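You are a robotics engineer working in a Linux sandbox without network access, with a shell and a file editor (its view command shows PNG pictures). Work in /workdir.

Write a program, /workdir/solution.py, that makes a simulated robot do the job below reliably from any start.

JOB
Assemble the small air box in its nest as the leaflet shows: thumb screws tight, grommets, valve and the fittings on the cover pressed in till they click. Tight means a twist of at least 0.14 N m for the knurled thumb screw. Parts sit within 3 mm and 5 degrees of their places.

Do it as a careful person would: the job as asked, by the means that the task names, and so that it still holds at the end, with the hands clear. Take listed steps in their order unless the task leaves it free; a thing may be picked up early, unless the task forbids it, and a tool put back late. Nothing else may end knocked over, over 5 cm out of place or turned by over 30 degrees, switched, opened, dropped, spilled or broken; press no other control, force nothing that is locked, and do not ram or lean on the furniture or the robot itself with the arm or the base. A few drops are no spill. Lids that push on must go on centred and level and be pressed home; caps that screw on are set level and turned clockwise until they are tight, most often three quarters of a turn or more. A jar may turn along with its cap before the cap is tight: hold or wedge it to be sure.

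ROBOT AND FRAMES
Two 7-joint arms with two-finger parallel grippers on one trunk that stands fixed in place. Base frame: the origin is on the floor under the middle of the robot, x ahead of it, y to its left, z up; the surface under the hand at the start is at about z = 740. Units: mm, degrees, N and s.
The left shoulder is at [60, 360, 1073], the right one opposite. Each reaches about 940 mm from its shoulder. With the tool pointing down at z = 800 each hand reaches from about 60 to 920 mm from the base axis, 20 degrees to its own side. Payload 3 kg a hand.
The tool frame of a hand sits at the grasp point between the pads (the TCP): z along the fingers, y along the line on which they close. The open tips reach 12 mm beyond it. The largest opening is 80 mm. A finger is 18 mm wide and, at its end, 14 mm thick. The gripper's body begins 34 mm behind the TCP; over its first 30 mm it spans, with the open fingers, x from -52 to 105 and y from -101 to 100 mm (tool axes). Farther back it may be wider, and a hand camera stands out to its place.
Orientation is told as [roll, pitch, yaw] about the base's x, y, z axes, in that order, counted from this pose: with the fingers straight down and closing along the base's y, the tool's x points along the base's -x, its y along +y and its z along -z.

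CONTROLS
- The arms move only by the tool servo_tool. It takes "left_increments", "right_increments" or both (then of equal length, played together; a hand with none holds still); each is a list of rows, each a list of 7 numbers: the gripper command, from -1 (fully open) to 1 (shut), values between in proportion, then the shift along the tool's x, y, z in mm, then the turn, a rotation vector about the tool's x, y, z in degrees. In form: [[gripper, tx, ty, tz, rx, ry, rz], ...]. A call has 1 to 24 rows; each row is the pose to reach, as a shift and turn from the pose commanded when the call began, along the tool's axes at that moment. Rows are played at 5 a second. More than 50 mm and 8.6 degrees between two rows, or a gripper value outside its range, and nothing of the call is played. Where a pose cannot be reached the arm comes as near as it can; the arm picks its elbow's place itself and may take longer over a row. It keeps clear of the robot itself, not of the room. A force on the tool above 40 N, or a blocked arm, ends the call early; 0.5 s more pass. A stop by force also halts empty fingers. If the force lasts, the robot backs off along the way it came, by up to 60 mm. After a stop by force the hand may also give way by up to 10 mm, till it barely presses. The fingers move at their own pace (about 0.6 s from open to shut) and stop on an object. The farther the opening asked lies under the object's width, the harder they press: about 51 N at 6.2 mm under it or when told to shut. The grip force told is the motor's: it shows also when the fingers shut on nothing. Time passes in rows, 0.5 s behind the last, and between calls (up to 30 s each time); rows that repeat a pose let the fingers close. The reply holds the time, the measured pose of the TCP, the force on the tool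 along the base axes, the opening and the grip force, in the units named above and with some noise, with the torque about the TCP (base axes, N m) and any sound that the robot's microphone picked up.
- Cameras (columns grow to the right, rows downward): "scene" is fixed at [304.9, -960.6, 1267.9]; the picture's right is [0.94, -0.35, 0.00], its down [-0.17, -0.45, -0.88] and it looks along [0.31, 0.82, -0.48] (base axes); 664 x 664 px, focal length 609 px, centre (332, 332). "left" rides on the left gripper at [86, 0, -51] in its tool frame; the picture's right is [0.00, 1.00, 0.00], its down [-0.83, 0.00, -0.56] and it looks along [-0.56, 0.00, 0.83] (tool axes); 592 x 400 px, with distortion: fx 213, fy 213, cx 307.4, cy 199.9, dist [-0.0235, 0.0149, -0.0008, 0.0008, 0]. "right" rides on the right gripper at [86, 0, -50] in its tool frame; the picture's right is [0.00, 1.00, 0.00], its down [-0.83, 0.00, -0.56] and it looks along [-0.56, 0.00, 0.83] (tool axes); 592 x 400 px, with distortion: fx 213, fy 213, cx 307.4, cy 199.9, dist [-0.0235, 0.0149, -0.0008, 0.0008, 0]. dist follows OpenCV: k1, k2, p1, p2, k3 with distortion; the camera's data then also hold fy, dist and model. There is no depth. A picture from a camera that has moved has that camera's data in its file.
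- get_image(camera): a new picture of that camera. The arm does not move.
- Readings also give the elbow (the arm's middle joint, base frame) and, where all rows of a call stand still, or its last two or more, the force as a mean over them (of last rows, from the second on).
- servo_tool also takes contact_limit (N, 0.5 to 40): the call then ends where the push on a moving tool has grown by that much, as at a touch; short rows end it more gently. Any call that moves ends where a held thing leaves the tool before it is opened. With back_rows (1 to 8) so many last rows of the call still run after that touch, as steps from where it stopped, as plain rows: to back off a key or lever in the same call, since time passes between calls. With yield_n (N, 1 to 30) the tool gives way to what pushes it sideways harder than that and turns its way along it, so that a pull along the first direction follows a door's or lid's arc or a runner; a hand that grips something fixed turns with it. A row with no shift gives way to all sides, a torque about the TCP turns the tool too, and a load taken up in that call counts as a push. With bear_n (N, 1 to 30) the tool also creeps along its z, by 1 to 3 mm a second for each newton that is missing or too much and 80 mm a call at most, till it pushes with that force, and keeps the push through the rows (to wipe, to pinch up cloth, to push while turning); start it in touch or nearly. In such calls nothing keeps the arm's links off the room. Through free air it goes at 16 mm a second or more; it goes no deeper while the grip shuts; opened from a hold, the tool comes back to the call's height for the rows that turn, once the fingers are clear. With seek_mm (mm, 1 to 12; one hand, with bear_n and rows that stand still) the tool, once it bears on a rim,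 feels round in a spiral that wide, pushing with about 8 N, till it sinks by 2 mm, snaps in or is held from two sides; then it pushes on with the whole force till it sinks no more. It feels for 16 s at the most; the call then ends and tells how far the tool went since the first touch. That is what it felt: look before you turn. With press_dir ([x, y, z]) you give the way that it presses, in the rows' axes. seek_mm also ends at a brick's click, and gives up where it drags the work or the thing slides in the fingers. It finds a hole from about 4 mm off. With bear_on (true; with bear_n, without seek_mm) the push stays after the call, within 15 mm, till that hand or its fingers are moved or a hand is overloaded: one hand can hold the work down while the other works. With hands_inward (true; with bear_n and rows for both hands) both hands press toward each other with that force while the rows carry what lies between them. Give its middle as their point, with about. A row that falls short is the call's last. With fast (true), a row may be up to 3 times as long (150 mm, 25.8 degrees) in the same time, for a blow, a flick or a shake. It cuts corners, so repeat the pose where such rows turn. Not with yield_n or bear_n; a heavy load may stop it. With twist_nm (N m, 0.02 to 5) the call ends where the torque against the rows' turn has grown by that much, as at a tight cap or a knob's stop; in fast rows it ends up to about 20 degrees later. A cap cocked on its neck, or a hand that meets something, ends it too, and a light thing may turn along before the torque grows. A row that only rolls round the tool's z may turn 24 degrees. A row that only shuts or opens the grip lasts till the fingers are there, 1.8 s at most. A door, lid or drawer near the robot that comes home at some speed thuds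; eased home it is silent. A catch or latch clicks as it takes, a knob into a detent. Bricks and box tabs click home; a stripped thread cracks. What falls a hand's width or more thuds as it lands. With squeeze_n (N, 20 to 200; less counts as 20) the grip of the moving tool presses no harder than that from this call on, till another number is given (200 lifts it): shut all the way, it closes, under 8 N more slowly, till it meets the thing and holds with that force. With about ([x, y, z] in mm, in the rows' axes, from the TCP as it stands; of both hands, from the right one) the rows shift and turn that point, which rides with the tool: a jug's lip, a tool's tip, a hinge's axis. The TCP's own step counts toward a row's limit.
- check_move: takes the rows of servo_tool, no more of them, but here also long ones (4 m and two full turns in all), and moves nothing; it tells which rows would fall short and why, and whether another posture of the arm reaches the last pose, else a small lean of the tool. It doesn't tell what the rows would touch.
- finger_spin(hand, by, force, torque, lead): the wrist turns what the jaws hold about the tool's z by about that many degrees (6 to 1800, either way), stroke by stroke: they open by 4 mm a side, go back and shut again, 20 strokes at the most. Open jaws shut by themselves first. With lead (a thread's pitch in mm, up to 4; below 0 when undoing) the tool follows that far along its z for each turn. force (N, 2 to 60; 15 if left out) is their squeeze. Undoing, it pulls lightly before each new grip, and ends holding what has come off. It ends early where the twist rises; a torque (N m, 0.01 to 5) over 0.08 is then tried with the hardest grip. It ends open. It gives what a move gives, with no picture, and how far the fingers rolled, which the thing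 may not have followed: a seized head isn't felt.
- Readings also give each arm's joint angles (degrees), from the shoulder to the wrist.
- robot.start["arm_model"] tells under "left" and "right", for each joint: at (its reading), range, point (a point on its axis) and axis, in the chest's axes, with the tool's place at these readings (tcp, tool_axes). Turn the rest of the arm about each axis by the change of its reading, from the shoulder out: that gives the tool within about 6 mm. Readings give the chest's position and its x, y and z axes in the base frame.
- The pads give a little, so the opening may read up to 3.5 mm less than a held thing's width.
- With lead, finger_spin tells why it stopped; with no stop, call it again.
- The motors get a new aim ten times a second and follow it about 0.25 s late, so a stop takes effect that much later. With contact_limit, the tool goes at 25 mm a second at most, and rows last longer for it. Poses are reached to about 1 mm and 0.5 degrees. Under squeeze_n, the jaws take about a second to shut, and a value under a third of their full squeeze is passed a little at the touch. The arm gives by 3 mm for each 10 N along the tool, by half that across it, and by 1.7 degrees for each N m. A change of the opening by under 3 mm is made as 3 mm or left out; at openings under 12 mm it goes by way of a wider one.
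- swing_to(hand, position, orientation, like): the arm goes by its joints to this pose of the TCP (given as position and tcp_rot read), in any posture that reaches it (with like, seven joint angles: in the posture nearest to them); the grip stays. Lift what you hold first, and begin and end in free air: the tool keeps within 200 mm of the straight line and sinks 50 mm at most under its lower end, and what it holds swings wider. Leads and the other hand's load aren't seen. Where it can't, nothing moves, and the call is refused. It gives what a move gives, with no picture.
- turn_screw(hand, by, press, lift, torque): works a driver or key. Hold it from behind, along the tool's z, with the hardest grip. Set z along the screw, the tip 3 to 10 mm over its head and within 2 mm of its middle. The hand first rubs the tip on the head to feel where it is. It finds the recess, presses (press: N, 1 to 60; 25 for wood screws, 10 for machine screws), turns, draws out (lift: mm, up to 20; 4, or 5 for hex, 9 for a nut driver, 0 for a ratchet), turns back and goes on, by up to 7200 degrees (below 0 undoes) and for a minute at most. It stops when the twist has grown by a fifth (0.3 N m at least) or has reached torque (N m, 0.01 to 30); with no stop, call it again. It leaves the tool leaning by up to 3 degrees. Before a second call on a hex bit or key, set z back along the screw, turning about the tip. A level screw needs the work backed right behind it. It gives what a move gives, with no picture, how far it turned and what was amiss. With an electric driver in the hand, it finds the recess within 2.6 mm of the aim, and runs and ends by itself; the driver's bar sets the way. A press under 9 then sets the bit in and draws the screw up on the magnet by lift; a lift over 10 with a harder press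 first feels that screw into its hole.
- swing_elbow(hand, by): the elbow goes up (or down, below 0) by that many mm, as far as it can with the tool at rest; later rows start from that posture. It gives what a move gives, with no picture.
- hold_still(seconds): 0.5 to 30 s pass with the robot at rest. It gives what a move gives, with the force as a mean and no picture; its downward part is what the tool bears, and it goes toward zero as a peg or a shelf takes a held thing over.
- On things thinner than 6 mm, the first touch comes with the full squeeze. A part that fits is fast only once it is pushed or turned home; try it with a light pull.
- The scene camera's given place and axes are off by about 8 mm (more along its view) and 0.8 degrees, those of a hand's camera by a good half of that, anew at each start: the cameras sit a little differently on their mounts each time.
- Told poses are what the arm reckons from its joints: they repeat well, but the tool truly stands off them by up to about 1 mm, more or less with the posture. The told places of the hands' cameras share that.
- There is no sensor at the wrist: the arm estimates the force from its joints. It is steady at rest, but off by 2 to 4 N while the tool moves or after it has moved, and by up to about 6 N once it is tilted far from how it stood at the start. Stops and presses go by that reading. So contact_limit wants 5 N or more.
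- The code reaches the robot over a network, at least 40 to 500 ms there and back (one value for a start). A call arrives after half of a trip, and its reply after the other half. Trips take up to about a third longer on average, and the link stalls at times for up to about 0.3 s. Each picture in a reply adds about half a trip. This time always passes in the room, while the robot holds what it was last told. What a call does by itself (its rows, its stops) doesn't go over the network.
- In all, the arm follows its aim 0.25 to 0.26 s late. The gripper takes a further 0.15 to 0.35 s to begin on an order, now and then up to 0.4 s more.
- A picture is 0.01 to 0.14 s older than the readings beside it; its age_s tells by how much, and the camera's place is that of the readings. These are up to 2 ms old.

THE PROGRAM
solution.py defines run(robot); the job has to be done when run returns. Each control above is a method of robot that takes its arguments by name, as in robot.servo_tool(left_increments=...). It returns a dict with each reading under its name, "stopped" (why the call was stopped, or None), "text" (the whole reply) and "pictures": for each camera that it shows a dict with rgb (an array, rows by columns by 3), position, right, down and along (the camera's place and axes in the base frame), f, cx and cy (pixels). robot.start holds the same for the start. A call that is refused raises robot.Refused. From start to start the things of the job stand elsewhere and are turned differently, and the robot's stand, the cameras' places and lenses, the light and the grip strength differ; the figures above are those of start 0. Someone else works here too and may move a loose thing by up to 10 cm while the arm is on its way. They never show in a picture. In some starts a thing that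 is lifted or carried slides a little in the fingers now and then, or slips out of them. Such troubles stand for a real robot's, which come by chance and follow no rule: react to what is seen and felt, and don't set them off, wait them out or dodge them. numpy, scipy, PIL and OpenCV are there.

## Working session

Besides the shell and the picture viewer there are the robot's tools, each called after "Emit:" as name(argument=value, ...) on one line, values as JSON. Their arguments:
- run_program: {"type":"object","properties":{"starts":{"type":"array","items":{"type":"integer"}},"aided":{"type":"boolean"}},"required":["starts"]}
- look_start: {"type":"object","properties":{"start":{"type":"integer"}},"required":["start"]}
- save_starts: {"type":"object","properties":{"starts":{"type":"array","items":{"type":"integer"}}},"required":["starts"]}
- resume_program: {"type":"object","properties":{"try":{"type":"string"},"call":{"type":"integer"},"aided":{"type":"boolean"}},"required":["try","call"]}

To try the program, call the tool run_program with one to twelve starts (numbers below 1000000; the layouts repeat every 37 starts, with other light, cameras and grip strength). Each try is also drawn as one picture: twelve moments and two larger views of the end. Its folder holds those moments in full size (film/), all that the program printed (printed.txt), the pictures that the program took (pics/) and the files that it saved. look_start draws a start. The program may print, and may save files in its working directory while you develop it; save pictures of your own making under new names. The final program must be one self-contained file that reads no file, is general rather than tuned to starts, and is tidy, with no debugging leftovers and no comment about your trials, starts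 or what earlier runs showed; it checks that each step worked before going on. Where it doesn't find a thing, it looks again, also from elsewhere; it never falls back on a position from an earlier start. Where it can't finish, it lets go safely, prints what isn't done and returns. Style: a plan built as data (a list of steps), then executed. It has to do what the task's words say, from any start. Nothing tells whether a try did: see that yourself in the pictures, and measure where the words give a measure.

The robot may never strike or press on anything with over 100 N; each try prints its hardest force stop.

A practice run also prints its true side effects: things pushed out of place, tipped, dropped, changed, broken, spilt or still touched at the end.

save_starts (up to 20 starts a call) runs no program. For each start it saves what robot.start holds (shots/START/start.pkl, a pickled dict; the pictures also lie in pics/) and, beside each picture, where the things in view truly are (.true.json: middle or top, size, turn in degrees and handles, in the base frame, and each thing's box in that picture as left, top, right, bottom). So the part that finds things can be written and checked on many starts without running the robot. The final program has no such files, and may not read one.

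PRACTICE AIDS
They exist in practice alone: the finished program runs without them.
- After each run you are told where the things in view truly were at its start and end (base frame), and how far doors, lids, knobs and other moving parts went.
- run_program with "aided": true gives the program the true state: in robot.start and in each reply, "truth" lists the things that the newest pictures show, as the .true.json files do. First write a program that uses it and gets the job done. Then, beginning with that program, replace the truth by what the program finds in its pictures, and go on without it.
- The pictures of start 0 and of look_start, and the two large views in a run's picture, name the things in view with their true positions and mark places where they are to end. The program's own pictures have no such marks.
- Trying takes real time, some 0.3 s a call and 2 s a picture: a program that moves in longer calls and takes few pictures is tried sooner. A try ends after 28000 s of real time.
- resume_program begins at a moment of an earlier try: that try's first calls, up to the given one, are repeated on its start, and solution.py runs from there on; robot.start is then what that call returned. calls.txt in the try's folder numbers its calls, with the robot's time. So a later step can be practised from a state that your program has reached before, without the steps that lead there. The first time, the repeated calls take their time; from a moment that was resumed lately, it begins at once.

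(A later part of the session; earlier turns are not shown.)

```bash
cd /workdir && cat src/50_find.py src/60_plan.py
```

```text
# ------------------------------------------------------------- finding things

# A colour: red, green and blue as shares of the largest, their tolerance, and the range of the largest.
COLOURS = {
    "blue": ((0.36, 0.54, 1), 0.27, 0.0, 2.0),
    "black": ((1, 1, 1), 0.3, 0.0, 0.68),
    "orange": ((1, 0.5, 0.3), 0.22, 0.2, 2.0),
    "red": ((1, 0.33, 0.28), 0.24, 0.15, 2.0),
    "yellow": ((1, 0.78, 0.36), 0.27, 0.15, 2.0),
    "green": ((0.35, 1, 0.5), 0.38, 0.1, 2.0),
    "rubber": ((0.95, 0.95, 1), 0.3, 0.0, 0.72),
    "grey": ((0.93, 0.95, 1), 0.36, 0.0, 2.0),
}
BENCH = (260, 1040, -680, 680)      # where things may lie: the least and greatest x and y


def has_colour(colours, name):
    hue, tolerance, darkest, lightest = COLOURS[name]
    r, g, b = np.moveaxis(colours, -1, 0)
    value = np.maximum(np.maximum(r, g), b)
    miss = sum(((channel + 0.05) / (value + 0.05) - share) ** 2 for channel, share in zip((r, g, b), hue))
    return (miss < tolerance ** 2) & (value >= darkest) & (value <= lightest)


def lattice(box, heights, step):
    return np.stack(np.meshgrid(np.arange(box[0], box[1], step), np.arange(box[2], box[3], step), heights,
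                                indexing="ij"), -1).astype("f4")


def vote(views, points, test):
    """For each point, the share of the views near it in which test(view, pixels) gives 1; -1 abstains."""
    shape, points = points.shape[:-1], points.reshape(-1, 3)
    yes, asked = np.zeros(len(points)), np.full(len(points), 0.25)
    for view in views:
        distance = np.linalg.norm(points - view.eye.astype("f4"), axis=1)
        i = np.flatnonzero(distance < 380)
        uv = view.project(points[i])
        shown = sample(view.free, uv, cv2.INTER_NEAREST) > 0
        i, answers = i[shown], test(view, uv[shown])
        yes[i] += (answers > 0) * (200 / distance[i]) ** 2
        asked[i] += (answers >= 0) * (200 / distance[i]) ** 2
    return (yes / asked).reshape(shape)


def peaks(values, size, least):
    """The indices of the local maxima, the highest first."""
    at = np.argwhere((values == ndimage.maximum_filter(values, size)) & (values > least))
    return at[np.argsort(-values[tuple(at.T)])]


def nearest_views(thing, views, count=6, others=()):
    """The views that show a thing best."""
    def worth(view):
        points = skin[view.shows(skin)]
        for other in others:
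            points = points[~other.hides(points, view.eye)]
        return (len(points) / len(skin)) ** 0.5 / np.linalg.norm(view.eye - thing.middle)

    skin = thing.skin[::len(thing.shape.skin) // 40]
    worths = {view: worth(view) for view in views if np.linalg.norm(view.eye - thing.middle) < 420}
    return [v for v in sorted(worths, key=worths.get, reverse=True)[:count] if worths[v] > 0.3 * max(worths.values())]


LARGE = {"housing": ("black", 50), "cover": ("black", 10), "grid": ("black", 5), "filter": ("orange", 20)}


def flat_guesses(kind, views, box=BENCH, step=3.5):
    """Poses at which a large thing, flat on the table, would cover a patch of its colour."""
    colour, height = LARGE[kind]
    shape, points = SHAPES[kind], lattice(box, [TABLE + height], step)
    seen = vote(views, points, lambda view, uv: has_colour(view.colours(uv), colour))[..., 0].astype("f4")
    half, yaws, match = int(shape.radius / step) + 5, np.arange(0, 180, 4.0), []
    for yaw in yaws:
        cells = np.round(shape.skin[shape.skin_colours == ""] @ turn(Z, yaw).T / step).astype(int) + half
        inside = np.zeros((2 * half + 1,) * 2, "u1")
        inside[cells[:, 0], cells[:, 1]] = 1
        around = cv2.dilate(inside, np.ones((7, 7), "u1")) - inside
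        match.append(cv2.filter2D(seen, -1, inside / inside.sum() - around / around.sum(), borderType=cv2.BORDER_CONSTANT))
    return [flat(*points[i, j, 0, :2], TABLE, yaws[np.argmax([m[i, j] for m in match])] + flip)
            for i, j in peaks(np.max(match, 0), 21, 0.05)[:4] for flip in (0, 180)]


def find_large(kind, views, others):
    guesses = [Thing(kind, SHAPES[kind], pose) for pose in flat_guesses(kind, views)]
    return max((fit(t, nearest_views(t, views, 4), others, (9, 7, 5, 4, 3, 2), RESTING) for t in guesses),
               key=lambda t: t.score, default=None)


def find_station(views):
    """The housing in its nest and the trays behind it. The cameras' mounts are corrected on them."""
    def blue_behind(pose):
        return vote(views, place(pose, SHAPES["trays"].skin[::9]), lambda v, uv: has_colour(v.colours(uv), "blue")).mean()

    pose = max(flat_guesses("housing", views), key=blue_behind, default=np.eye(4))
    station = [Thing(kind, SHAPES[kind], pose) for kind in ("housing", "trays")]
    if blue_behind(pose) < 0.2:
        return station
    near = [v for v in views if np.linalg.norm(station[1].skin[::9] - v.eye, axis=1).min() < 270
            or np.linalg.norm(station[0].middle - v.eye) < 270]
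    calibrate(station, near)
    return [fit(t, nearest_views(t, near, 8), station, (2, 1.5), RESTING) for t in station]


def find_leaflet(views, station):
    """The leaflet, which stands behind the trays."""
    guess = Thing("leaflet", SHAPES["leaflet"], station @ flat(0, 240, 0))
    near = [v for v in views if np.linalg.norm(v.eye - place(guess.pose, 40 * Z)) < 330]
    near = sorted(near, key=lambda v: -len(seen_edges(guess, v)[0]))[:6]
    return max((fit(guess.at(guess.pose @ flat(x, y, 0)), near, (), (8, 6, 4, 3, 2, 1.5), RESTING)
                for x in range(-28, 29, 7) for y in range(-12, 13, 6)), key=lambda t: t.score)


SCENERY = ("leaflet", "room")
SMALL = {"cap": "red", "valve": "red", "bung": "yellow", "bush": "yellow", "elbow": "green", "straightener": "grey",
         "grommet": "rubber", "screw": "grey", "baffle": "grey", "sensor": "grey"}
LIKELY, CLEAR = 0.3, 0.37       # the scores at which a part is worth a close look, and at which that look bears it out
SURE = {"grommet": 0.58, "screw": 0.42, "sensor": 0.4}      # those at which no better one is sought, if not 0.5
NOT_ROUND = ("baffle", "elbow", "sensor")
LYING = {"screw": (75, 90), "bush": (80, 90), "grommet": (67, 90), "bung": (62, 98)}       # the tilts at which a part rests on its side, if not only at 90


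def covered(view, things, colour=None):
    """Where the things' pieces (those of one colour, if given) lie in the picture."""
    mask = np.zeros(view.rgb.shape[:2], "u1")
    for thing in things:
        for piece in (p for p in thing.shape.solids if colour is None or (p.colour or "") == colour):
            points = place(thing.pose, piece.wire)
            ahead = (points - view.eye) @ view.pose[:3, 2] > 5
            if ahead.any():
                cv2.fillConvexPoly(mask, cv2.convexHull(np.round(view.project(points[ahead])).astype("i4")), 1)
    return mask


def strange(view, known):
    """1 where the picture shows neither the bare table nor a known thing, 0 where it does, -1 where it can't tell."""
    def morph(mask, how, size):
        return cv2.morphologyEx(mask.astype("u1"), how, cv2.getStructuringElement(cv2.MORPH_ELLIPSE, (size, size))) > 0

    colours, edges = view.colours(), view.edges()
    blue, bright = has_colour(colours, "blue"), ~has_colour(colours, "grey")
    trays = covered(view, [t for t in known if t.kind == "trays"])
    plain = covered(view, [t for t in known if t.kind in ("housing", "cover", "grid", *SCENERY)], "")
    rest = covered(view, [t for t in known if t.kind not in ("trays", "housing", "cover", "grid", *SCENERY)]) \
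        | covered(view, known, "card")
    sharp = (np.hypot(edges[..., 0], edges[..., 1]) > 0.035) & ~morph(trays | plain | rest, cv2.MORPH_DILATE, 9)
    dark = has_colour(colours, "rubber") & morph(sharp, cv2.MORPH_DILATE, 11)
    odd = np.where(trays, ~blue, bright | dark | morph(sharp, cv2.MORPH_CLOSE, 11))
    odd = morph(odd & ~(blue & morph(trays, cv2.MORPH_DILATE, 7)), cv2.MORPH_OPEN, 5)
    hidden = morph(plain, cv2.MORPH_DILATE, 3) & ~(bright & odd) | morph(rest, cv2.MORPH_DILATE, 5)
    return np.where(hidden, -1, odd).astype("i2")


def spots(kind, points, weights):
    """The middles of the places where the weights gather, the fullest first."""
    reach, weights = min(SHAPES[kind].radius, 40), weights.copy()
    cells = ((points[:, :2] - points[:, :2].min(0, initial=1e9)) / 3 + 0.5).astype(int)
    while weights.sum() > 1:
        mass = np.zeros(cells.max(0) + 1, "f4")
        np.maximum.at(mass, tuple(cells.T), weights)
        mass = cv2.GaussianBlur(mass, (0, 0), reach / 9, borderType=cv2.BORDER_CONSTANT)[tuple(cells.T)]
        if mass.max() < 0.04:
            return
        middle = points[np.argmax(mass)]
        share = weights * (1 - np.sum((points - middle)[:, :2] ** 2, 1) / reach ** 2).clip(1e-9)
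        yield share @ points / share.sum()
        weights[np.linalg.norm((points - middle)[:, :2], axis=1) < 0.7 * reach] = 0


def sphere(count):
    k = np.arange(count) + 0.5
    return turn(Z, 137.508 * k) @ turn(Y, np.degrees(np.arccos(1 - 2 * k / count)))


@functools.cache
def turns_of(kind):
    """Ways in which a part may lie, the upright one first, and the weights of its edges as seen from all round."""
    shape, yaws = SHAPES[kind], turn(Z, np.arange(0, 360, 6 if kind == "baffle" else 22.5))
    if kind == "baffle":
        turns = yaws[:30]
    elif kind in NOT_ROUND:
        turns = np.concatenate([yaws, (sphere(44)[:, None] @ yaws).reshape(-1, 3, 3)])
    else:
        tilts = (10, 20) if kind in ("cap", "straightener") else LYING.get(kind, [90])
        turns = np.concatenate([[np.eye(3), turn(Y, 180)], sphere(70), *(turn(Z, np.arange(0, 360, 12)) @ turn(Y, a) for a in tilts)])
    eyes = sphere(200)[:, :, 2]
    weights = np.zeros((len(eyes), len(shape.points)), "f4")
    for row, eye in zip(weights, eyes):
        i, silhouette = shape.outline(shape.middle + 200 * eye)
        row[i] = shape.lengths[i] * np.where(silhouette, 1.0, 0.6)
    return turns, eyes, weights


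def guesses_near(kind, centre, floor, views):
    """Poses near a point, between the table and a floor, that put a part's edges on the views' edges; the best first."""
    shape, (turns, eyes, table) = SHAPES[kind], turns_of(kind)
    wide, middle = 3 * round(min(0.45 * shape.radius, 18) / 3), shape.skin.mean(0)
    offsets = (shape.points - middle) @ np.swapaxes(turns, 1, 2)
    tangents = shape.tangents @ np.swapaxes(turns, 1, 2)
    bottom = floor - 21 if floor > TABLE + 21 else TABLE - 2
    shifts = lattice((-wide, wide + 1) * 2, np.arange(bottom + 5, floor + 30, 3) - centre[2], 3).reshape(-1, 3)
    lowest = centre[2] + shifts[:, 2] + offsets[..., 2].min(1)[:, None]
    possible = (lowest > bottom) & (lowest < floor + 3)
    shifts, possible = shifts[possible.any(0)], possible[:, possible.any(0)]
    hits, total = np.zeros(possible.shape, "f4"), np.full((len(turns), 1), 15.0)
    for view in views:
        weights = table[np.argmax((view.eye - centre) @ turns @ eyes.T, axis=1)]
        h, i = np.nonzero(weights)
        uv = view.project(centre + offsets[h, i])
        along = view.project(centre + offsets[h, i] + 0.1 * tangents[h, i]) - uv
        slant = np.round(np.arctan2(along[:, 0], -along[:, 1]) * 8 / np.pi).astype(int) % 8
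        moves = np.round(view.project(centre + shifts) - view.project(centre)).astype(int)
        low, high = np.floor(uv.min(0)) + moves.min(0), np.ceil(uv.max(0)) + moves.max(0) + 1
        if (high - low).max() > 500:
            continue
        contrast = view.edges(np.dstack(np.meshgrid(*map(np.arange, low, high))))
        size = np.hypot(contrast[..., :1], contrast[..., 1:])
        contrast = cv2.GaussianBlur(contrast * size / (size ** 2 + FAINT ** 2), (0, 0), 0.9)
        strength = contrast @ np.array([(np.cos(a), np.sin(a)) for a in np.arange(8) * np.pi / 4], "f4").T
        strides = 8 * np.array([1, strength.shape[1]])
        cells, cell = np.unique(np.round(uv - low).astype(int) @ strides + slant, return_inverse=True)
        moves, move = np.unique(moves @ strides, return_inverse=True)
        template = sparse.csr_matrix((weights[h, i], (h, cell)), (len(turns), len(cells)))
        strength = np.maximum(strength, 0.5 * strength)
        hits += np.hstack([template @ strength.take(cells[:, None] + moves[k:k + 32]) for k in range(0, len(moves), 32)])[:, move]
        total += weights.sum(1, keepdims=True)
    merits, guesses = possible * hits / total, []
    worth = merits.max(1) * total[:, 0] ** 0.2
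    while len(guesses) < 5 and worth.max() > 0:
        h = np.argmax(worth * (turns[:, 2, 2] > 0.999) if not guesses else worth)
        guesses.append(Thing(kind, shape, frame(centre + shifts[np.argmax(merits[h])] - turns[h] @ middle, turns[h]), merits[h].max()))
        worth[(angle(turns[:, :, 2], turns[h, :, 2]) < 25) & ((kind not in NOT_ROUND) | (angle(turns[:, :, 0], turns[h, :, 0]) < 25))] = 0
    return [t for t in guesses if t.score > max(0.7 * merits.max(), 0.1)]


def guesses_in_holes(kind, centre, others):
    """The part standing in a hole near a point, as deep as it goes."""
    shape = SHAPES[kind]
    for other, hole in ((t, h) for t in others if t.kind == "trays" for h in t.shape.holes):
        at = hole.high.mean(0)
        if np.linalg.norm((place(other.pose, at) - centre)[:2]) < 0.5 * shape.radius + 5:
            for yaw in (0, 90, 180, 270) if kind in NOT_ROUND else (0,):
                poses = (flat(*at[:2], z, yaw) for z in np.arange(2, at[2] - 4))
                for pose in itertools.islice((T for T in poses if not other.shape.blocks(place(T, shape.skin), 0.5).any()), 1):
                    yield Thing(kind, shape, other.pose @ pose)


def judged(thing, views, others, relief):
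    """The thing, its score lowered if little of it shows, if its colour is wrong, or if it couldn't lie so."""
    right = seen = 0
    for view in views:
        points, normals = thing.skin[::3], thing.shape.skin_normals[::3] @ thing.pose[:3, :3].T
        keep = (np.sum(normals * unit(view.eye - points), 1) > 0.3) & view.shows(points)
        for other in others:
            keep[keep] = ~other.hides(points[keep], view.eye)
        colours, own = view.colours(view.project(points[keep])), thing.shape.skin_colours[::3][keep]
        right += np.where(own == "blue", has_colour(colours, "blue"), has_colour(colours, SMALL[thing.kind])).sum()
        seen += keep.sum()
    sunk = np.any([thing.skin[:, 2] < TABLE - 2.5] + [o.shape.blocks(place(inverse(o.pose), thing.skin), 2) for o in others], 0)
    afloat = np.min(thing.skin[:, 2] - relief.at(thing.skin, 2))
    colour, shown = right / (seen + 1), seen / max(len(views), 1) / len(thing.shape.skin[::3])
    thing.score *= min(1, colour / 0.65) * min(1, shown / 0.16) ** 0.5 * np.exp(-8 * sunk.mean() - max(afloat - 3, 0) / 15)
    return thing


def at_rest(thing, views, others, relief):
    """The thing in a nearby pose in which it could rest on a level floor, if the views bear that out."""
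    axis, found = thing.pose[:3, 2], [thing]
    for lean in (a for a in (0, 180, *LYING.get(thing.kind, [90])) if abs(a - tilt(thing.pose)) < 18):
< truncated lines 270-310 >
...    best = []
            for thing in sorted(guesses, key=lambda t: -t.score):
                if thing.score > LIKELY and all(np.linalg.norm(t.middle - thing.middle) > 11 for t in found + best + [t for t in refuted if t.kind == kind]):
                    best.append(thing)
            if sum(t.score > SURE.get(kind, 0.5) for t in best) >= wanted[kind]:
                break
        for thing in best[:wanted[kind]]:
            found.append(thing)
            points = points[thing.shape.depth(place(inverse(thing.pose), points)) < -7]
    return found


# ------------------------------------------------------------ planning grasps

@dataclass(frozen=True)
class Grip:
    """Two faces of a part: their middle, the part's axis that joins them, their distance and half their length."""
    middle: tuple
    axis: str
    width: float
    half: float
    price: float = 0.0


@dataclass(frozen=True)
class Handling:
    """How a kind of part is gripped and set down."""
    grips: tuple
    symmetry: int = 24      # how many turns about its axis look alike
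    rests: tuple = (0, 90)  # the tilts at which it may be set down on the table
    rights: float = 8       # how far off such a tilt it may be let go
    squeeze: float = 30
    squash: float = 0       # for soft parts: the share of their width to which the jaws close
    large: bool = False
    holes: tuple = ()       # where its underside comes to lie when it is stood in a hole of the trays


def waist(z0, z1, width, price=0.0):
    return Grip((0, 0, (z0 + z1) / 2), "y", width, (z1 - z0) / 2, price)


def ends(height, half):
    return Grip((0, 0, height / 2), "z", height, half, 0.8)


HANDLING = {
    "grommet": Handling((waist(10.1, 18, 21.6), waist(0, 10, 13, 0.8), ends(18, 6)), rests=(0, 90, 180), rights=16, squash=0.7),
    "bush": Handling((waist(17.1, 25, 13.4), waist(2, 14, 7.2, 0.8), ends(25, 3.5)), rests=(80,), rights=16),
    "valve": Handling((waist(8, 18, 15.5), waist(0, 8, 9.2, 0.8), ends(18, 4.5)), rests=(0, 90, 180), squash=0.76),
    "baffle": Handling((Grip((0, 0, 17.8), "x", 11.5, 4.2), *(Grip((0, s * 32, 16), "x", 2.5, 5, 1.5) for s in SIGNS)), 2, (0,), 0),
    "grid": Handling((waist(1, 9, 10.7), *(Grip((s * 42, 0, 5), "y", 10.7, 4, 1.5) for s in SIGNS),
                      *(Grip((0, s * 53.8, 4.6), "y", 3.5, 4, 4) for s in SIGNS),
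                      *(Grip((s * 27.9, t * 18, 4.5), "x", 2.5, 3.5, 4) for s in SIGNS for t in SIGNS)),
                     2, (0,), 0, 40, large=True),
    "filter": Handling((waist(23.5, 36, 10.5),), 2, (0,), 0, 40, large=True),
    "cover": Handling((Grip((*TUBE, 48), "x", 44, 9),), 1, (0,), 0, 50, large=True),
    "screw": Handling((waist(32.6, 43, 21.3), waist(16.5, 27, 11, 0.8), ends(43, 2.4)), rests=(75,), rights=16, squeeze=40),
    "bung": Handling((waist(11, 21, 15.7), waist(0, 7, 10.5, 0.8), ends(21, 5)), rests=(0, 98, 180)),
    "elbow": Handling((waist(13, 27, 15.7), Grip((9, 0, 21.9), "x", 33.7, 5), ends(30.5, 5)), 1, (90,), squeeze=40,
                      holes=((254, 185, 4.3), (-24, 142.3, 11.3), (-120, 142.3, 11.3))),
    "sensor": Handling((waist(11.1, 24.1, 18.1), Grip((7, 0, 18.8), "x", 40, 4.3), ends(24.1, 4.3)), 1, (0, 90), squeeze=40),
    "straightener": Handling((waist(14, 26, 11.9), waist(0, 13.5, 39.2, 0.8)), rests=(0,)),
    "cap": Handling((waist(12.8, 26.2, 41.3), waist(2, 12, 55.1, 1.5)), rests=(0,)),
}
OPENINGS = ((14, 0), (8, 0.4), (4.5, 1.5))      # how much wider than the part the jaws may open, and at what price

@functools.cache
def grasps_of(kind):
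    """The ways to grip a part: tool poses in its frame, widths, and prices for how poorly the pads lie on it."""
    handling, found = HANDLING[kind], []
    for grip in handling.grips:
        closing, boxes = {"x": turn(Z, 90), "y": np.eye(3), "z": turn(X, 90)}[grip.axis], finger_boxes(grip.width + 1)
        skin = SHAPES[kind].skin - grip.middle
        skin = skin[(abs(skin @ closing[:, 1]) > grip.width / 2) & (np.linalg.norm(skin, axis=1) < 65)]
        leans = np.arange(-180, 180, 15 if grip.price else 7.5)
        leans = leans[abs(leans) < (5 if grip.axis == "z" and handling.symmetry > 2 else 50 if handling.large else 181)]
        flips = (0, 180) if handling.symmetry == 1 or grip.axis == "z" else (0,)
        for flip, lean, x, z in itertools.product(flips, leans, (0, -2.5, 2.5, -5, 5), (5.5, 7.5, 9.5, 11.5)):
            R = closing @ turn(Z, flip) @ turn(Y, lean) @ DOWN
            line = np.linspace(-grip.half, grip.half, 21)[:, None] * (closing[:, 2] @ R) + (x, 0, z)
            on_pad = np.mean((abs(line[:, 0]) < 9) & (line[:, 2] < TIP))
            points = (skin @ R + (x, 0, z))[:, None]
            if on_pad * grip.half > 1.6 and not np.all((points > boxes[:, 0] - 0.3) & (points < boxes[:, 1] + 0.3), -1).any():
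                found.append((frame(grip.middle - R @ (x, 0, z), R), grip.width,
                              grip.price + 3 * (1 - on_pad) ** 2 + 0.2 * (x / 5) ** 2 + 0.02 * z))
    return tuple(map(np.array, zip(*found)))


@dataclass(eq=False)
class Site:
    """Where a part is, or is to go, and for each arm and grasp the price, pose and opening with which it is held there."""
    thing: Thing
    grasps: tuple
    prices: np.ndarray
    tools: np.ndarray
    openings: np.ndarray
    pinched: bool = False   # the hold is not on two faces, so the part may turn in it
    seat: object = None     # the seat that it is in, if it is in one


def stance_prices(tools, room, sore):
    """For each arm, the price of tool poses: for leaning, for being near its limits, and for having failed before."""
    lean, roll = angle(tools[:, :3, 2], -Z), angle(tools[:, :3, 1], Z) - 90
    failed = sum(np.all(abs(tools - tool)[:, :3] < (0.3, 0.3, 0.3, 20), (1, 2)) for tool in sore)
    return np.where(room > 0, 0.6 * (lean / 45) ** 2 + (roll / 22) ** 2 + 3 * failed + 1.5 * (1 - room / 15).clip(0) ** 2, np.inf)


def site(thing, arms, relief, sore=(), choice=None, slack=0, price=0.0):
    """Works out a site for a choice of grasps, or for all. The hand may lean off a grasp by up to the slack."""
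    choice = choice or grasps_of(thing.kind)
    (grasps, widths, _), symmetry, pose = choice, HANDLING[thing.kind].symmetry, thing.pose
    if symmetry > 2:
        level = (Y if abs(tilt(pose) - 90) > 82 else np.cross(Z, pose[:3, 2])) @ pose[:3, :3]
        pose = pose @ flat(0, 0, 0, np.degrees(np.arctan2(-level[0], level[1])))
    held = (pose @ frame(R=turn(Z, np.arange(symmetry) * 360 / symmetry)))[:, None] @ grasps
    k, held, relief = np.nonzero(held[..., 2, 2] < 0)[1], held[held[..., 2, 2] < 0], relief.near(thing.middle, [thing])
    found = Site(thing, choice, np.full((len(arms), len(grasps)), np.inf), np.zeros((len(arms), len(grasps), 4, 4)),
                 np.zeros((len(arms), len(grasps))))
    for off in range(-slack, slack + 1, 8):
        tools = held @ twisted(np.eye(4), turn(Y, off), 8 * Z)
        i = np.flatnonzero((angle(tools[:, :3, 2], -Z) < 84) & (abs(angle(tools[:, :3, 1], Z) - 90) < 40))
        i = i[relief.spare(tools[i], BODY[::11], 0) > 0]
        room = np.array([arm.chain.solve(tools[i])[1] for arm in arms])
        i, room = i[room.max(0) > 0], room[:, room.max(0) > 0]
        tools, fingers, openings = tools[i], np.full(len(i), np.inf), np.zeros(len(i))
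        body = price + abs(off) / 11 + relief.crowding(tools, BODY, BODY_GRADES)
        for width, (wider, extra) in itertools.product(set(widths), OPENINGS):
            j, opening = np.flatnonzero((widths[k[i]] == width) & (body < np.inf) & (fingers > extra)), max(width + wider, 12)
            tried = extra + relief.crowding(tools[j], finger_points(opening), FINGER_GRADES)
            j, tried = j[tried < fingers[j]], tried[tried < fingers[j]]
            fingers[j], openings[j] = tried, opening
        for a, prices in enumerate(body + fingers + stance_prices(tools, room, sore)):
            j = np.argsort(prices)
            j = j[np.unique(k[i][j], return_index=True)[1]]
            j = j[prices[j] < found.prices[a, k[i][j]]]
            found.prices[a, k[i][j]], found.tools[a, k[i][j]], found.openings[a, k[i][j]] = prices[j], tools[j], openings[j]
    return found


def pad_contacts(points):
    """For sets of points in the tool frame: their least and greatest y between the pads, and a price for a poor hold."""
    x, y, z = np.moveaxis(points, -1, 0)
    inside, ends, centres, price = np.minimum(9 - abs(x), np.minimum(TIP - z, z + 6)), [], [], 0
    for sign in (-1, 1):
        outer, pad, core = (np.where(inside > margin, sign * y, -99) for margin in (-1.2, 0, 1.8))
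        weights = np.exp((pad - pad.max(1, keepdims=True)) / 0.6)
        ends.append(sign * pad.max(1))
        centres.append(np.c_[np.sum(weights * x, 1), np.sum(weights * z, 1)] / weights.sum(1, keepdims=True))
        slope, depth = (outer.max(1) - core.max(1)) / 3, np.max(inside * (weights > 0.25), 1)
        price += 4 * slope ** 2 + 0.1 * (6.5 - depth).clip(0) ** 2
    width = ends[1] - ends[0]
    askew = np.linalg.norm(centres[1] - centres[0], axis=1) / np.maximum(width, 1)
    return *ends, np.minimum(price + 5 * askew ** 2, 60) + 3 * (6.5 - width).clip(0, 9)


def pinch(thing, arms, bare, sore, random):
    """A site for a part in a tight spot, with one hold: the best that a random search over the hand's poses finds."""
    def crowding(relief, poses, points, grades):
        prices = relief.crowding(poses, points, grades)
        prices[prices == np.inf] = 14 - relief.spare(poses[prices == np.inf], points[::3], grades[-1][0]).clip(-30, 0) / 2
        return prices

    def jaws(relief, tools, openings, grades):
        return np.max([crowding(relief, shifted(T, openings[:, None] / 2 * T[:, :3, 1]), finger, grades)
                       for T in (tools, tools @ flat(0, 0, 0, 180))], 0)

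    def rate(genes):
        """A gene: yaw, lean and roll, a point near the fingertips, how far off centre the part is, and the play."""
        R = turn(Z, genes[:, 0]) @ turn(Y, genes[:, 1]) @ turn(X, genes[:, 2]) @ DOWN
        tcp = genes[:, 3:6] - 8 * R[:, :, 2]
        low, high, hold = pad_contacts((skin - tcp[:, None].astype("f4")) @ R.astype("f4"))
        tools = frame(tcp + ((low + high) / 2 + genes[:, 6])[:, None] * R[:, :, 1], R)
        widths, play = (high - low).clip(0), genes[:, 7].clip(3, 14)
        openings = (widths + play + 2 * abs(genes[:, 6])).clip(12, 80)
        prices = hold + 0.3 * abs(genes[:, 6]) + 1.5 * ((14 - play) / 9.5) ** 3 + crowding(relief, tools, BODY, BODY_GRADES) \
            + jaws(relief, tools, openings, FINGER_GRADES) + 0.5 * jaws(bare, tools, widths, FINGER_GRADES[2:])
        room = np.array([arm.chain.solve(tools)[1] for arm in arms])
        return prices + stance_prices(tools, room.clip(0.01), sore) + (room <= 0) * (14 - room / 5), tools, widths, openings

    skin, finger = thing.skin.astype("f4"), finger_points(0)[finger_points(0)[:, 1] >= 0]
    bare, relief = bare.near(thing.middle), bare.near(thing.middle, [thing])
    genes = np.c_[random.uniform((0, -45, -35), (360, 70, 35), (3000, 3)), random.choice(skin, 3000), np.tile((0, 6), (3000, 1))]
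    prices = np.concatenate([rate(batch)[0].min(0) for batch in np.split(genes, 6)])
    for count in np.geomspace(250, 8, 24).astype(int):      # each of the best goes on to the best of its offspring
        genes, prices = genes[np.argsort(prices)[:count]], np.sort(prices)[:count]
        scales = random.choice((0.25, 0.6, 1.5), (500 // count, count, 1)) * (8, 6, 5, 1.8, 1.8, 1.8, 0.5, 2)
        brood = genes + scales * random.normal(size=scales.shape)
        tried = np.vstack([prices, rate(brood.reshape(-1, 8))[0].min(0).reshape(-1, count)])
        genes, prices = np.vstack([genes[None], brood])[tried.argmin(0), np.arange(count)], tried.min(0)
    best = genes[[np.argmin(prices)]]
    prices, tools, widths, openings = rate(best)
    grasps = inverse(thing.pose) @ tools @ frame(-best[0, 6] * Y)
    return Site(thing, (grasps, widths, np.zeros(1)), np.where(prices < 14, prices, np.inf),
                np.array([tools] * len(arms)), np.array([openings] * len(arms)), True)


@dataclass(eq=False)
class Move:
    """A part carried from one site to another with one grasp."""
    start: Site
    end: Site

    def __post_init__(self):
        prices = self.start.prices + self.end.prices + self.start.grasps[2]
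        self.arm, k = np.unravel_index(np.argmin(prices), prices.shape)
        self.price, self.grasp, self.width = prices[self.arm, k], self.start.grasps[0][k], self.start.grasps[1][k]
        self.effort = self.start.prices[self.arm, k] + self.start.grasps[2][k]
        self.take, self.opening, self.give = self.start.tools[self.arm, k], self.start.openings[self.arm, k], self.end.tools[self.arm, k]


def free_spots(kind, arms, relief, box, count=3):
    """Places on the table with much room around them, in easy reach of both arms if there are such."""
    points = lattice(box, [TABLE], 20).reshape(-1, 3).astype(float)
    room = np.sum([relief.at(points, within) == TABLE for within in range(20, 141, 20)], 0) * 20.0
    reach = np.array([arm.chain.solve(frame(points + 20 * Z, DOWN))[1] for arm in arms]).clip(-20, 20)
    worth = np.where(room > SHAPES[kind].radius + 10, room + 2 * reach.sum(0), -np.inf)
    for _ in range(count):
        if worth.max() > -np.inf:
            yield points[np.argmax(worth)]
            worth[np.linalg.norm(points - points[np.argmax(worth)], axis=1) < 110] = -np.inf


def resting(kind, spot, as_it_is=None):
    """The poses in which a part may be set down on a spot, with prices. It may also be let go as it is turned, a little above."""
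    shape, handling = SHAPES[kind], HANDLING[kind]
    ways = [(turn(X, side * lean), 0) for lean in handling.rests for side in SIGNS[:1 + (handling.symmetry == 1 and lean > 0)]]
    for lying, drop in ways + [(as_it_is, drop) for drop in (1, 6, 12) if as_it_is is not None]:
        for yaw in [0] if handling.symmetry > 2 and abs(lying[2, 2]) > 0.9999 else range(0, 360, 30):
            R = turn(Z, yaw) @ lying
            pose = frame(spot - R @ shape.middle * (1, 1, 0) + Z * (drop - np.min(shape.skin @ R[2])), R)
            yield Thing(kind, shape, pose), 2 * bool(drop) + drop / 3


def cheapest_way(starts, ends, stops=(), toll=2.0):
    """The cheapest chain of moves from one of the starts to one of the ends, by way of stops at a toll each.
    A stop is a pair of sites: for setting the part down, and for taking it up again."""
    def price(way):
        return sum(move.price + toll for move in way)

    ways, found = {start: [] for start in starts}, []
    for _ in range(3):
        found += [way + [Move(here, end)] for here, way in ways.items() for end in ends]
        ways = {up: min((way + [Move(here, down)] for here, way in ways.items()), key=price) for down, up in stops}
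    return min((way for way in found if price(way) < np.inf), key=price, default=None)
```

```bash
cd /workdir && cat src/10_geom.py src/25_parts.py src/28_hand.py exp/debug.py
```

```text
import contextlib
import copy
import functools
import itertools
from collections import Counter
from dataclasses import dataclass
from types import SimpleNamespace

import cv2
import numpy as np
from scipy import ndimage, sparse
from scipy.spatial.transform import Rotation

cv2.setNumThreads(1)

# ------------------------------------------------------------------ geometry

X, Y, Z = np.eye(3)
DOWN = np.diag([-1.0, 1.0, -1.0])       # the tool's axes at roll = pitch = yaw = 0
TABLE = 740.0


def unit(v):
    return v / np.maximum(np.linalg.norm(v, axis=-1, keepdims=True), 1e-9)


def turn(axis, degrees):
    return Rotation.from_rotvec(np.multiply.outer(np.radians(degrees), axis)).as_matrix()


def rotvec(R):
    return Rotation.from_matrix(R).as_rotvec(degrees=True)


def angle(a, b):
    return np.degrees(np.arccos(np.clip(np.sum(unit(a) * unit(b), -1), -1, 1)))


def swing(a, b):
    """The least rotation that takes direction a to direction b."""
    axis = np.cross(a, b)
    if np.linalg.norm(axis) < 1e-6:
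        axis = np.cross(a, X if abs(a[0]) < 0.9 else Y)
    return turn(unit(axis), angle(a, b))


def frame(p=(0, 0, 0), R=np.eye(3)):
    T = np.zeros(np.broadcast_shapes(np.shape(p)[:-1], np.shape(R)[:-2]) + (4, 4))
    T[..., :3, :3], T[..., :3, 3], T[..., 3, 3] = R, p, 1
    return T


def flat(x, y, z, yaw=0.0):
    return frame((x, y, z), turn(Z, yaw))


def inverse(T):
    R = np.swapaxes(T[..., :3, :3], -1, -2)
    return frame(-(R @ T[..., :3, 3:])[..., 0], R)


def place(T, points):
    return np.asarray(points, float) @ T[:3, :3].T + T[:3, 3]


def shifted(T, by):
    return frame(T[..., :3, 3] + by, T[..., :3, :3])


def raised(T, by):
    return shifted(T, by * Z)


def twisted(T, R, about):
    """T turned by R about a point."""
    return frame(about + R @ (T[:3, 3] - about), R @ T[:3, :3])


def heading(T):
    return np.degrees(np.arctan2(T[1, 0], T[0, 0]))


def tilt(T):
    return angle(T[..., :3, 2], Z)


def gap(A, B):
    """Distance and angle between two frames."""
    return np.linalg.norm(A[:3, 3] - B[:3, 3]), np.linalg.norm(rotvec(A[:3, :3].T @ B[:3, :3]))


# --------------------------------------------------------------------- parts
# A part's z points up once it is fitted, and its origin is the middle of its underside.

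SIGNS = (1, -1)
LUGS = [(70 * a, 77.1 * b) for a in SIGNS for b in SIGNS]
EARS = [(-118, -34), (118, -34), (118, 34)]
VALVE_BOSS, BUNG_BOSS, ELBOW_BOSS, SENSOR_BOSS, TUBE = (-55.9, -22.1), (-47.3, 27.6), (-57.6, -23.3), (-12.1, -18.1), (46, 0)


def walls(z0, z1, lx, ly, thick):
    """Four unseen walls inside a rectangle."""
    return [slab(z0, z1, lx - 6, thick, at=(0, s * (ly - thick) / 2), drawn=False) for s in SIGNS] \
        + [slab(z0, z1, thick, ly - 6, at=(s * (lx - thick) / 2, 0), drawn=False) for s in SIGNS]


def housing():
    pieces = [slab(0, 7.7, 282, 150.2, 7, colour="steel"), slab(7.7, 9.5, 178, 118, drawn=False),
              slab(59, 62, 195.7, 135.7, 11.8, solid=False), window(62, 174.5, 114.5, 7),
              rod(9.5, 19.3, 19.3, at=VALVE_BOSS), bore(19.3, 10.9, at=VALVE_BOSS),
              rod(-121, -88, 34, T=ALONG_X, at=(-33, 24)), slab(7.7, 22, 10, 20, at=(-96, -5), drawn=False),
              *walls(9.5, 59, 180, 120, 3), *walls(59, 62, 195.7, 135.7, 10.6)]
    for at in LUGS:
        pieces += [rod(45, 62.2, 17.5, at=at, sides=16), bore(62.2, 4.4, at=at, sides=16),
                   slab(7.7, 24, 30, 10, at=np.sign(at) * (62, 65.5), drawn=False)]
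    for x, y in EARS:
        pieces += [rod(21, 24.8, 29.8, at=(x, y)), bore(24.8, 15.5, at=(x, y)),
                   slab(21, 24.8, 28, 25, at=(np.sign(x) * 104, y), drawn=False),
                   slab(24.8, 36, 13, 25, at=(np.sign(x) * 96.5, y), drawn=False)]
    for x, s in itertools.product((-74, -21.2, -14.8, 30, 74), SIGNS):
        pieces.append(slab(9.5, 33.3, 2.7, 7, at=(x, s * 53.8)))
    return pieces


def cover():
    pieces = [slab(0, 7, 195.6, 135.6, 11.7), slab(7, 22.7, 180, 120, 11, taper=5), rod(22.7, 57.6, 44, at=TUBE),
              bore(57.6, 41.2, at=TUBE), slab(22.7, 31.7, 18.3, 24.1, 2, at=SENSOR_BOSS),
              window(31.7, 9.4, 13.5, deep=14, at=SENSOR_BOSS)]
    for at in LUGS:
        pieces += [rod(0, 10, 17.2, at=at, sides=16), bore(10, 6.1, at=at, sides=16)]
    for at in (BUNG_BOSS, ELBOW_BOSS):
        pieces += [rod(22.7, 31.5, 19, 16, at=at, sides=16), bore(31.5, 11.6, at=at, sides=16)]
    return pieces


def grid():
    pieces = [slab(0, 8.6, 171.1, 111.1, 6.7, solid=False), window(8.6, 164.1, 104.1, 3), slab(0, 9, 164, 10.7),
              *walls(0, 8.6, 171.1, 111.1, 3.5)]
    for s in SIGNS:
        pieces += [slab(0, 8, 2.5, 104, at=(s * 27.9, 0)), slab(0, 6, 1.8, 104, at=(s * 57.6, 0))]
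        pieces += [slab(0, 6, 54, 1.8, at=(s * 55, t * 27.8)) for t in SIGNS]
    return pieces


def trays():
    """The two trays that are screwed down behind the nest, in the housing's frame."""
    pieces = [slab(0, 19.3, 289.7, 95.9, 6, at=(0, 165.3)), slab(0, 12.3, 249.8, 95.7, 6, at=(290, 165.2)),
              window(12.3, 114.3, 3.6, deep=12, at=(231.8, 137.1)), window(12.3, 9.6, 13.6, deep=12, at=(198.2, 183.1)),
              bore(12.3, 13, at=(254, 185), sides=16)]
    for y, row in ((142.3, (15, 15, 15, 8.7, 8.7, 8.7)), (188.3, (11, 6.1, 6.1, 6.1, 6.1, 12.9))):
        pieces += [bore(19.3, d, at=(48 * k - 120, y), sides=16) for k, d in enumerate(row)]
    return pieces


def leaflet():
    """The leaflet on its stand, with some of its printed lines."""
    def strip(y0, y1, z):
        return np.array([(210, y1, z), (-210, y1, z), (-210, y0, z), (210, y0, z)])

    sheet = frame((0, 0, 5.3), turn(X, 60))
    return [Piece(strip(-2.5, 200, 0), strip(149, 153, 262.5), drawn=False), window(0, 420, 297, at=(0, 148.5), T=sheet),
            window(0, 402, 87, at=(0, 51.5), T=sheet), window(0, 160.8, 87, at=(-40.2, 51.5), T=sheet)]


def room():
    """The back wall and the two cartons at it, in the housing's frame."""
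    return [slab(0, 500, 1500, 20, at=(0, 447)), slab(0, 119, 142, 180, T=flat(610.3, 321.5, 0, 93.7), colour="card"),
            slab(0, 85, 130, 200, T=flat(-601.2, 330.8, 0, 83), colour="card")]


SHAPES = {
    "housing": Shape(housing(), 3),
    "trays": Shape(trays(), 4),
    "leaflet": Shape(leaflet(), 10),
    "room": Shape(room(), 25),
    "cover": Shape(cover(), 3),
    "grid": Shape(grid(), 3),
    "filter": Shape([slab(0, 19.9, 167.2, 106.2, 4, colour="paper"), slab(19.9, 22.7, 185.8, 125.7, 7.8, solid=False),
                     window(22.7, 161.8, 103.8, 3), *walls(19.9, 22.7, 185.8, 125.7, 11.5),
                     slab(19.9, 24.4, 110, 50, drawn=False), slab(22.7, 36, 50.9, 10.5)], 3),
    "baffle": Shape([slab(0, 21.4, 2.5, 111.5), slab(13.6, 22, 11.5, 39.2)]),
    "grommet": Shape(lathe((10.1, 13), (18, 21.6)) + [bore(18, 9.1)]),
    "bush": Shape(lathe((17.1, 7.2), (25, 13.4)) + [bore(25, 5.4)]),
    "valve": Shape(lathe((8, 9.2), (18, 15.5)) + [bore(18, 8.5)]),
    "screw": Shape(lathe((16.2, 4.9), (32.6, 11), (43, 21.3))),
    "bung": Shape(lathe((8, 10.5), (10, 19), (21, 15.7))),
    "straightener": Shape(lathe((13.5, 39.2), (26, 11.9))),
    "cap": Shape(lathe((1.5, 55.1), (12, 51.1), (26.2, 41.3))),
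    "elbow": Shape(lathe((8, 10.8), (10, 18.7), (27.5, 15.7), (30.5, 15.7, 10.7))
                   + [rod(0, 25.8, 10.6, T=ALONG_X, at=(-21.9, 0))]),
    "sensor": Shape([slab(0, 11.1, 12.6, 8.6), slab(11.1, 24.1, 26, 18.1), slab(14.5, 23.1, 14.1, 14.1, at=(20, 0), colour="blue")]),
}

# ------------------------------------------------------- the hand and its room

CAMERA = np.array([86.2, 0, -50.4])     # in the tool frame
TIP = 12.0                              # how far the fingers reach beyond the TCP


def finger_boxes(opening):
    """The fingers as boxes (low corner, high corner) in the tool frame."""
    return np.array([((-x, y0, z0), (x, y1, z1))
                     for x, inner, outer, z0, z1 in ((9, 0, 14, -6, TIP), (10, 4, 20, -16, -6), (10.5, 8, 27, -34, -16))
                     for y0, y1 in ((opening / 2 + inner, opening / 2 + outer), (-opening / 2 - outer, -opening / 2 - inner))])


def box_points(box, step):
    points = np.stack(np.meshgrid(*(np.linspace(a, b, int(np.ceil((b - a) / step)) + 1) for a, b in zip(*box))), -1)
    return points[np.any((points == box[0]) | (points == box[1]), -1)]


@functools.cache
def finger_points(opening):
    return np.vstack([box_points(box, 3.0 if box[1, 2] == TIP else 5.0) for box in finger_boxes(opening)])


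BODY = np.vstack([box_points(box, step) for box, step in (        # the gripper's body, the camera and the wrist
    (((-16, -92, -41), (16, 92, -34)), 11), (((-21, -101, -100), (21, 101, -49)), 14),
    (((-52, -15, -68), (-30, 15, -44)), 12), (((70, -15, -58), (86, 15, -44)), 12), (((86, -15, -78), (99, 15, -53)), 12),
    (((32, -8, -100), (74, 8, -72)), 14), (((-44, -88, -165), (44, 88, -118)), 32), (((-52, -52, -270), (52, 52, -185)), 35))])


class Relief:
    """The height of the highest thing over each square millimetre of the bench."""

    def __init__(self, things=(), corner=(100, -900), heights=None):
        self.corner = np.array(corner)
        self.heights = np.full((1100, 1900), TABLE, "f4") if heights is None else heights
        self._grown = {0: self.heights}
        for thing in things:
            for piece in thing.shape.solids:
                self.add(piece, thing.pose)

    def near(self, point, things=(), reach=330):
        """The part of the relief around a point, with more things in it."""
        low = np.maximum(np.round(point[:2] - self.corner).astype(int) - reach, 0)
        return Relief(things, self.corner + low, self.heights[low[0]:, low[1]:][:2 * reach, :2 * reach].copy())

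    def add(self, piece, pose):
        corners = place(pose, np.vstack([piece.low, piece.high]))[:, :2] - self.corner
        (i0, j0), (i1, j1) = np.clip([corners.min(0), corners.max(0) + 2], 0, self.heights.shape).astype(int)
        normals = piece.normals @ pose[:3, :3].T
        x, y = np.ogrid[i0:i1, j0:j1]
        top, bottom = np.full((i1 - i0, j1 - j0), np.inf), -np.inf
        for (a, b, c), offset in zip(normals, piece.offsets + normals @ pose[:3, 3]):
            z = (offset - a * (x + self.corner[0]) - b * (y + self.corner[1])) / (c if abs(c) > 1e-6 else 1e-6)
            top, bottom = (np.minimum(top, z), bottom) if c >= -1e-6 else (top, np.maximum(bottom, z))
        self.heights[i0:i1, j0:j1] = np.maximum(self.heights[i0:i1, j0:j1], np.where(top >= bottom, top, TABLE))

    def grown(self, within):
        """The greatest heights within so many mm."""
        if within not in self._grown:
            self._grown[within] = cv2.dilate(self.heights, np.ones((2 * within + 1,) * 2, "u1"))
        return self._grown[within]

    def at(self, points, within=0):
        i, j = ((points[..., k] - self.corner[k] + 0.5).astype("i4").clip(0, self.heights.shape[k] - 1) for k in (0, 1))
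        return self.grown(within)[i, j]

    def spare(self, poses, points, within):
        """For each pose, how far the points that ride on it stay above the relief."""
        spare, points = np.zeros(len(poses)), np.c_[points, np.ones(len(points))].T.astype("f4")
        poses = shifted(poses, -np.r_[self.corner, 0]).astype("f4")
        for first in range(0, len(poses), 100):
            x, y, z = (poses[first:first + 100, k] @ points for k in range(3))
            below = cv2.remap(self.grown(within), y, x, cv2.INTER_NEAREST, borderMode=cv2.BORDER_REPLICATE)
            spare[first:first + 100] = np.min(z - below, 1)
        return spare

    def crowding(self, poses, points, grades):
        """For each pose, the price of the first grade (mm beside, mm below, price) that the points keep."""
        prices, i = np.full(len(poses), np.inf), np.arange(len(poses))
        i = i[self.spare(poses, points[::11], grades[-1][0]) > grades[-1][1]]
        for beside, below, price in reversed(grades):
            i = i[self.spare(poses[i], points, beside) > below]
            prices[i] = price
        return prices


BODY_GRADES = ((12, 6, 0), (8, 3.5, 0.4), (4, 1.5, 1.5))
FINGER_GRADES = ((4, 1.4, 0), (2, 0.9, 0.5), (1, 0.7, 1.5), (0, 0.3, 4))

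# ======================= development only =======================
import pickle,time,os,resource,sys
np.set_printoptions(precision=1,suppress=True,linewidth=200)
LOG=open('log.txt','w'); ST=dict(call=0,job=None,views=[],step=-1)
def log(*a):
    j=ST['job']; t=max(x.reply['t'] for x in j.arms) if j else 0
    print(f'[{ST["call"]} {t:.0f}s]',*a,file=LOG,flush=True)
class Counting:
    def __init__(s,r): s.r=r; s.start=r.start; s.Refused=r.Refused
    def __getattr__(s,n):
        def f(**k):
            ST['call']+=1; r=getattr(s.r,n)(**k)
            if n.startswith('swing'): log('     ',n)
            if r.get('heard'): log('     heard',r['heard'])
            if r.get('stopped') and 'changed by as much' not in r['stopped']: log('     stopped:',r['stopped'][:200])
            for key in r:
                if 'out of reach' in key and n!='swing_elbow': log('     ',key,r[key],r.get(key.split()[0]+'_joint angles'))
            for side in ('left','right'):
                q=r.get(side+'_joint angles')
                if q is not None and (abs(q[2])>90)!=ST.get(side,False): ST[side]=abs(q[2])>90; log('      posture',side,q)
            return r
        return f
def loc(p): return place(inverse(ST['job'].the('housing').pose),p)
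def dT(T):
    R=T[:3,:3]; l=angle(R[:,2],-Z); return f"{'u' if R[2,0]>0 else 'd'}{l:.0f}"+(f"r{abs(angle(R[:,1],Z)-90):.0f}" if abs(R[2,1])>.1 else '')+f"y{heading(T@frame(R=DOWN)):.0f}"
def dt(t): return f'{t.kind}{t.middle} t{tilt(t.pose):.0f} s{t.score:.2f}'
def wrap(cls,name,before=None,after=None):
    f=getattr(cls,name)
    @functools.wraps(f)
    def g(*a,**k):
        c=before(*a,**k) if before else None
        r=f(*a,**k)
        if after: after(c,r,*a,**k)
        return r
    setattr(cls,name,g)
def _look(c,v,arm):
    j=ST['job']; v.call=ST['call']
    ST['views'].append(dict(call=ST['call'],side=arm.side,tool=arm.told,opening=arm.opening,mount=(arm.rig.mount,arm.rig.offset),who=sys._getframe(2).f_code.co_name,
        things=[(t.kind,t.pose.astype('f4')) for t in j.things],held=arm.held and (arm.held.kind,arm.held.pose)))
    with open('looks.pkl','ab') as f: pickle.dump(ST['views'].pop(),f)
wrap(Arm,'look',after=_look)
wrap(Arm,'feel',after=lambda c,r,arm,T:log(f'    feel {r:.1f} z{arm.pose[2,3]:.1f} xy{(arm.pose-T)[:2,3]}','touch' if arm.trouble else ''))
wrap(Arm,'bear',lambda arm,*a,**k:arm.pose,lambda c,r,arm,*a,**k:log(f'    bear{a}{k or ""} d{(arm.pose-c)[:3,3]} z{arm.pose[2,3]:.1f} F{arm.force}'))
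wrap(Arm,'read',after=lambda c,r,arm,rep:(setattr(arm,'force',np.array(rep[arm.side+'_force'])),'fingers rolled' in rep and log('    spin',rep['fingers rolled'],f'z{arm.pose[2,3]:.1f}')))
wrap(Bench,'take_stock',lambda j,*a:list(j.things),lambda c,r,j,v,*a:log(f'  stock({len(v)} views):',*[dt(t) for t in j.things if t not in c],'| missing',[k for k in j.wanted if j.missing(k)]))
wrap(Bench,'look_over',lambda j,box,*a:log('  look over',np.round(box)))
wrap(Bench,'measured',after=lambda c,r,j,t,v:log('  measured',dt(r),'local',loc(r.middle),'moved %.1f %.0f'%(np.linalg.norm(r.middle-t.middle),angle(r.pose[:3,2],t.pose[:3,2])),f'(was s{t.score:.2f})'))
wrap(Bench,'examine',after=lambda c,r,j,arm,t:r or log('  REFUTED',dt(t)))
wrap(Bench,'sighted',after=lambda c,r,j,t,v:t.kind in('housing','cover','trays') and log(f'    sighted {t.kind} {(r.pose-t.pose)[:3,3]} {heading(r.pose)-heading(t.pose):.1f} s{r.score:.2f} n{len(v)}' if r is not t else f'    sighted {t.kind} FAILED'))
wrap(Job,'way',after=lambda c,r,j,*a:log('  way',r and ' > '.join(f'{"LR"[m.arm]}{"*"*m.start.pinched} w{m.width:.0f}/{m.opening:.0f} {dT(m.take)}-{dT(m.give)} t{tilt(m.end.thing.pose):.0f}{"H"*bool(m.end.seat)} ({m.effort:.1f}/{m.price:.1f})' for m in r)))
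wrap(Job,'check_load',lambda j,arm,v:arm.held,lambda c,r,j,arm,v:log(f'    load {arm.held.middle-c.middle} {rotvec(arm.held.pose[:3,:3]@c.pose[:3,:3].T)}',f's{arm.held.score:.2f}' if arm.held is not c else 'NOFIT',f'w{arm.opening} gf{arm.grip_force}'))
wrap(Job,'grip',after=lambda c,r,j,arm,k,w:log(f'    grip {bool(r)} w{arm.opening}/{w:.1f} gf{arm.grip_force}'))
wrap(Job,'insert',lambda j,arm,s,b=None:log('  insert'))
wrap(Job,'set_down',lambda j,*a:log('  set_down'))
wrap(Job,'release',after=lambda c,r,j,*a:log('  released at',loc(r.pose[:3,3]),'tilt %.1f'%tilt(r.pose)))
wrap(Job,'check_seat',after=lambda c,r,j,arm,t,s:log('  seat',(inverse(j.seated(s).pose)@t.pose)[:3,3],'tilt %.1f yaw %.2f'%(tilt(t.pose),heading(inverse(r)@t.pose))))
def _play(c,r,arm,poses,*a,**k):
    if sys._getframe(2).f_code.co_name=='tighten': log(f'    turn {heading(c)-heading(arm.pose):.0f} tz{-arm.torque[2]:.2f} gf{arm.grip_force}')
wrap(Arm,'play',lambda arm,*a,**k:arm.pose,_play)
wrap(Arm,'jaws',after=lambda c,r,arm,o,**k:sys._getframe(2).f_code.co_name=='tighten' and log(f'    jaws {o} tz{-arm.torque[2]:.2f}'))
_print=print
def print(*a,**k):
    if 'file' not in k: log('!!',*a)
    _print(*a,**k)
SEATS=list(dict.fromkeys(s[1] for s in PLAN if len(s)>1))
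def state(j):
    ix=j.things.index
    return dict(things=[(t.kind,t.pose,t.score) for t in j.things],fitted=[ix(t) for t in j.fitted],seats=[(SEATS.index(s),ix(t),j.arms.index(a)) for s,(t,a) in j.filled.items()],mounts=[(a.rig.mount,a.rig.offset) for a in j.arms],sore=j.sore,last=j.last_seen,call=ST['call'],start=ST['start'],done=[PLAN.index(s) for s in j.done],heard=[a.heard for a in j.arms])
def restore(j,d):
    if 'seats' not in d:
        old=[*range(11),11,11,12,12,13,13,14,14,11,12,13,14,*range(15,20)]; d['seats']=[(old[s],t,a) for s,t,a in d['filled']]; full=[SEATS[s[0]] for s in d['seats']]
        d['done']=[0]+[n for n,s in enumerate(PLAN) if s[-1] in full and (s[0] is not Job.tighten or RESUME[1]>22)]
    j.things=[Thing(k,SHAPES[k],T,s) for k,T,s in d['things']]; j.fitted=[j.things[i] for i in d['fitted']]; j.filled={SEATS[s]:(j.things[t],j.arms[a]) for s,t,a in d['seats']}; j.last_seen=d['last']; j.done={PLAN[n] for n in d['done']}
    for a,m,h in zip(j.arms,d['mounts'],d.get('heard',[set(),set()])): a.rig.mount,a.rig.offset=m; a.heard=h
def run(robot):
    d=RESUME and pickle.load(open(f'/workdir/runs/{RESUME[0]}/state{RESUME[1]}.pkl','rb'))
    if d: robot.start={**d['start'],**robot.start}; ST['call']=d['call']
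    ST['start']={k:v for k,v in robot.start.items() if k not in('pictures','truth')}
    job=Job(Counting(robot),Counter(step[1].kind for step in PLAN if Job.fit_part in step)); ST['job']=job; tries=Counter()
    if d: restore(job,d)
    while (to_do:=[s for s in PLAN if s not in job.done]) and tries[to_do[0]]<ATTEMPTS:
        step=to_do[0]; n=PLAN.index(step); tries[step]+=1
        if n>=STOP or os.path.exists('stop') or os.path.exists('../stop'): break
        if n and not os.path.exists(f'state{n}.pkl'): job.arms[0].play([job.arms[0].pose]); pickle.dump(state(job),open(f'state{n}.pkl','wb'))
        log(f'STEP {n} {step[0].__name__} {step[-1].kind if len(step)>1 else ""} try {tries[step]} cpu {time.process_time():.0f}'); attempt(job,*step)
        if n==0: log('leaflet',[(loc(t.pose[:3,3]),round(t.score,2)) for t in job.things if t.kind=='leaflet'],'mounts',*[(a.rig.mount[:3,3],rotvec(a.rig.mount[:3,:3]),a.rig.offset) for a in job.arms])
    if to_do: attempt(job,Job.hands_clear)
    print(f'FAILED at {n}' if to_do else 'DONE',f't={job.arms[1].reply["t"]:.0f} cpu={time.process_time():.0f} mem={resource.getrusage(0).ru_maxrss/1e3:.0f}')
```

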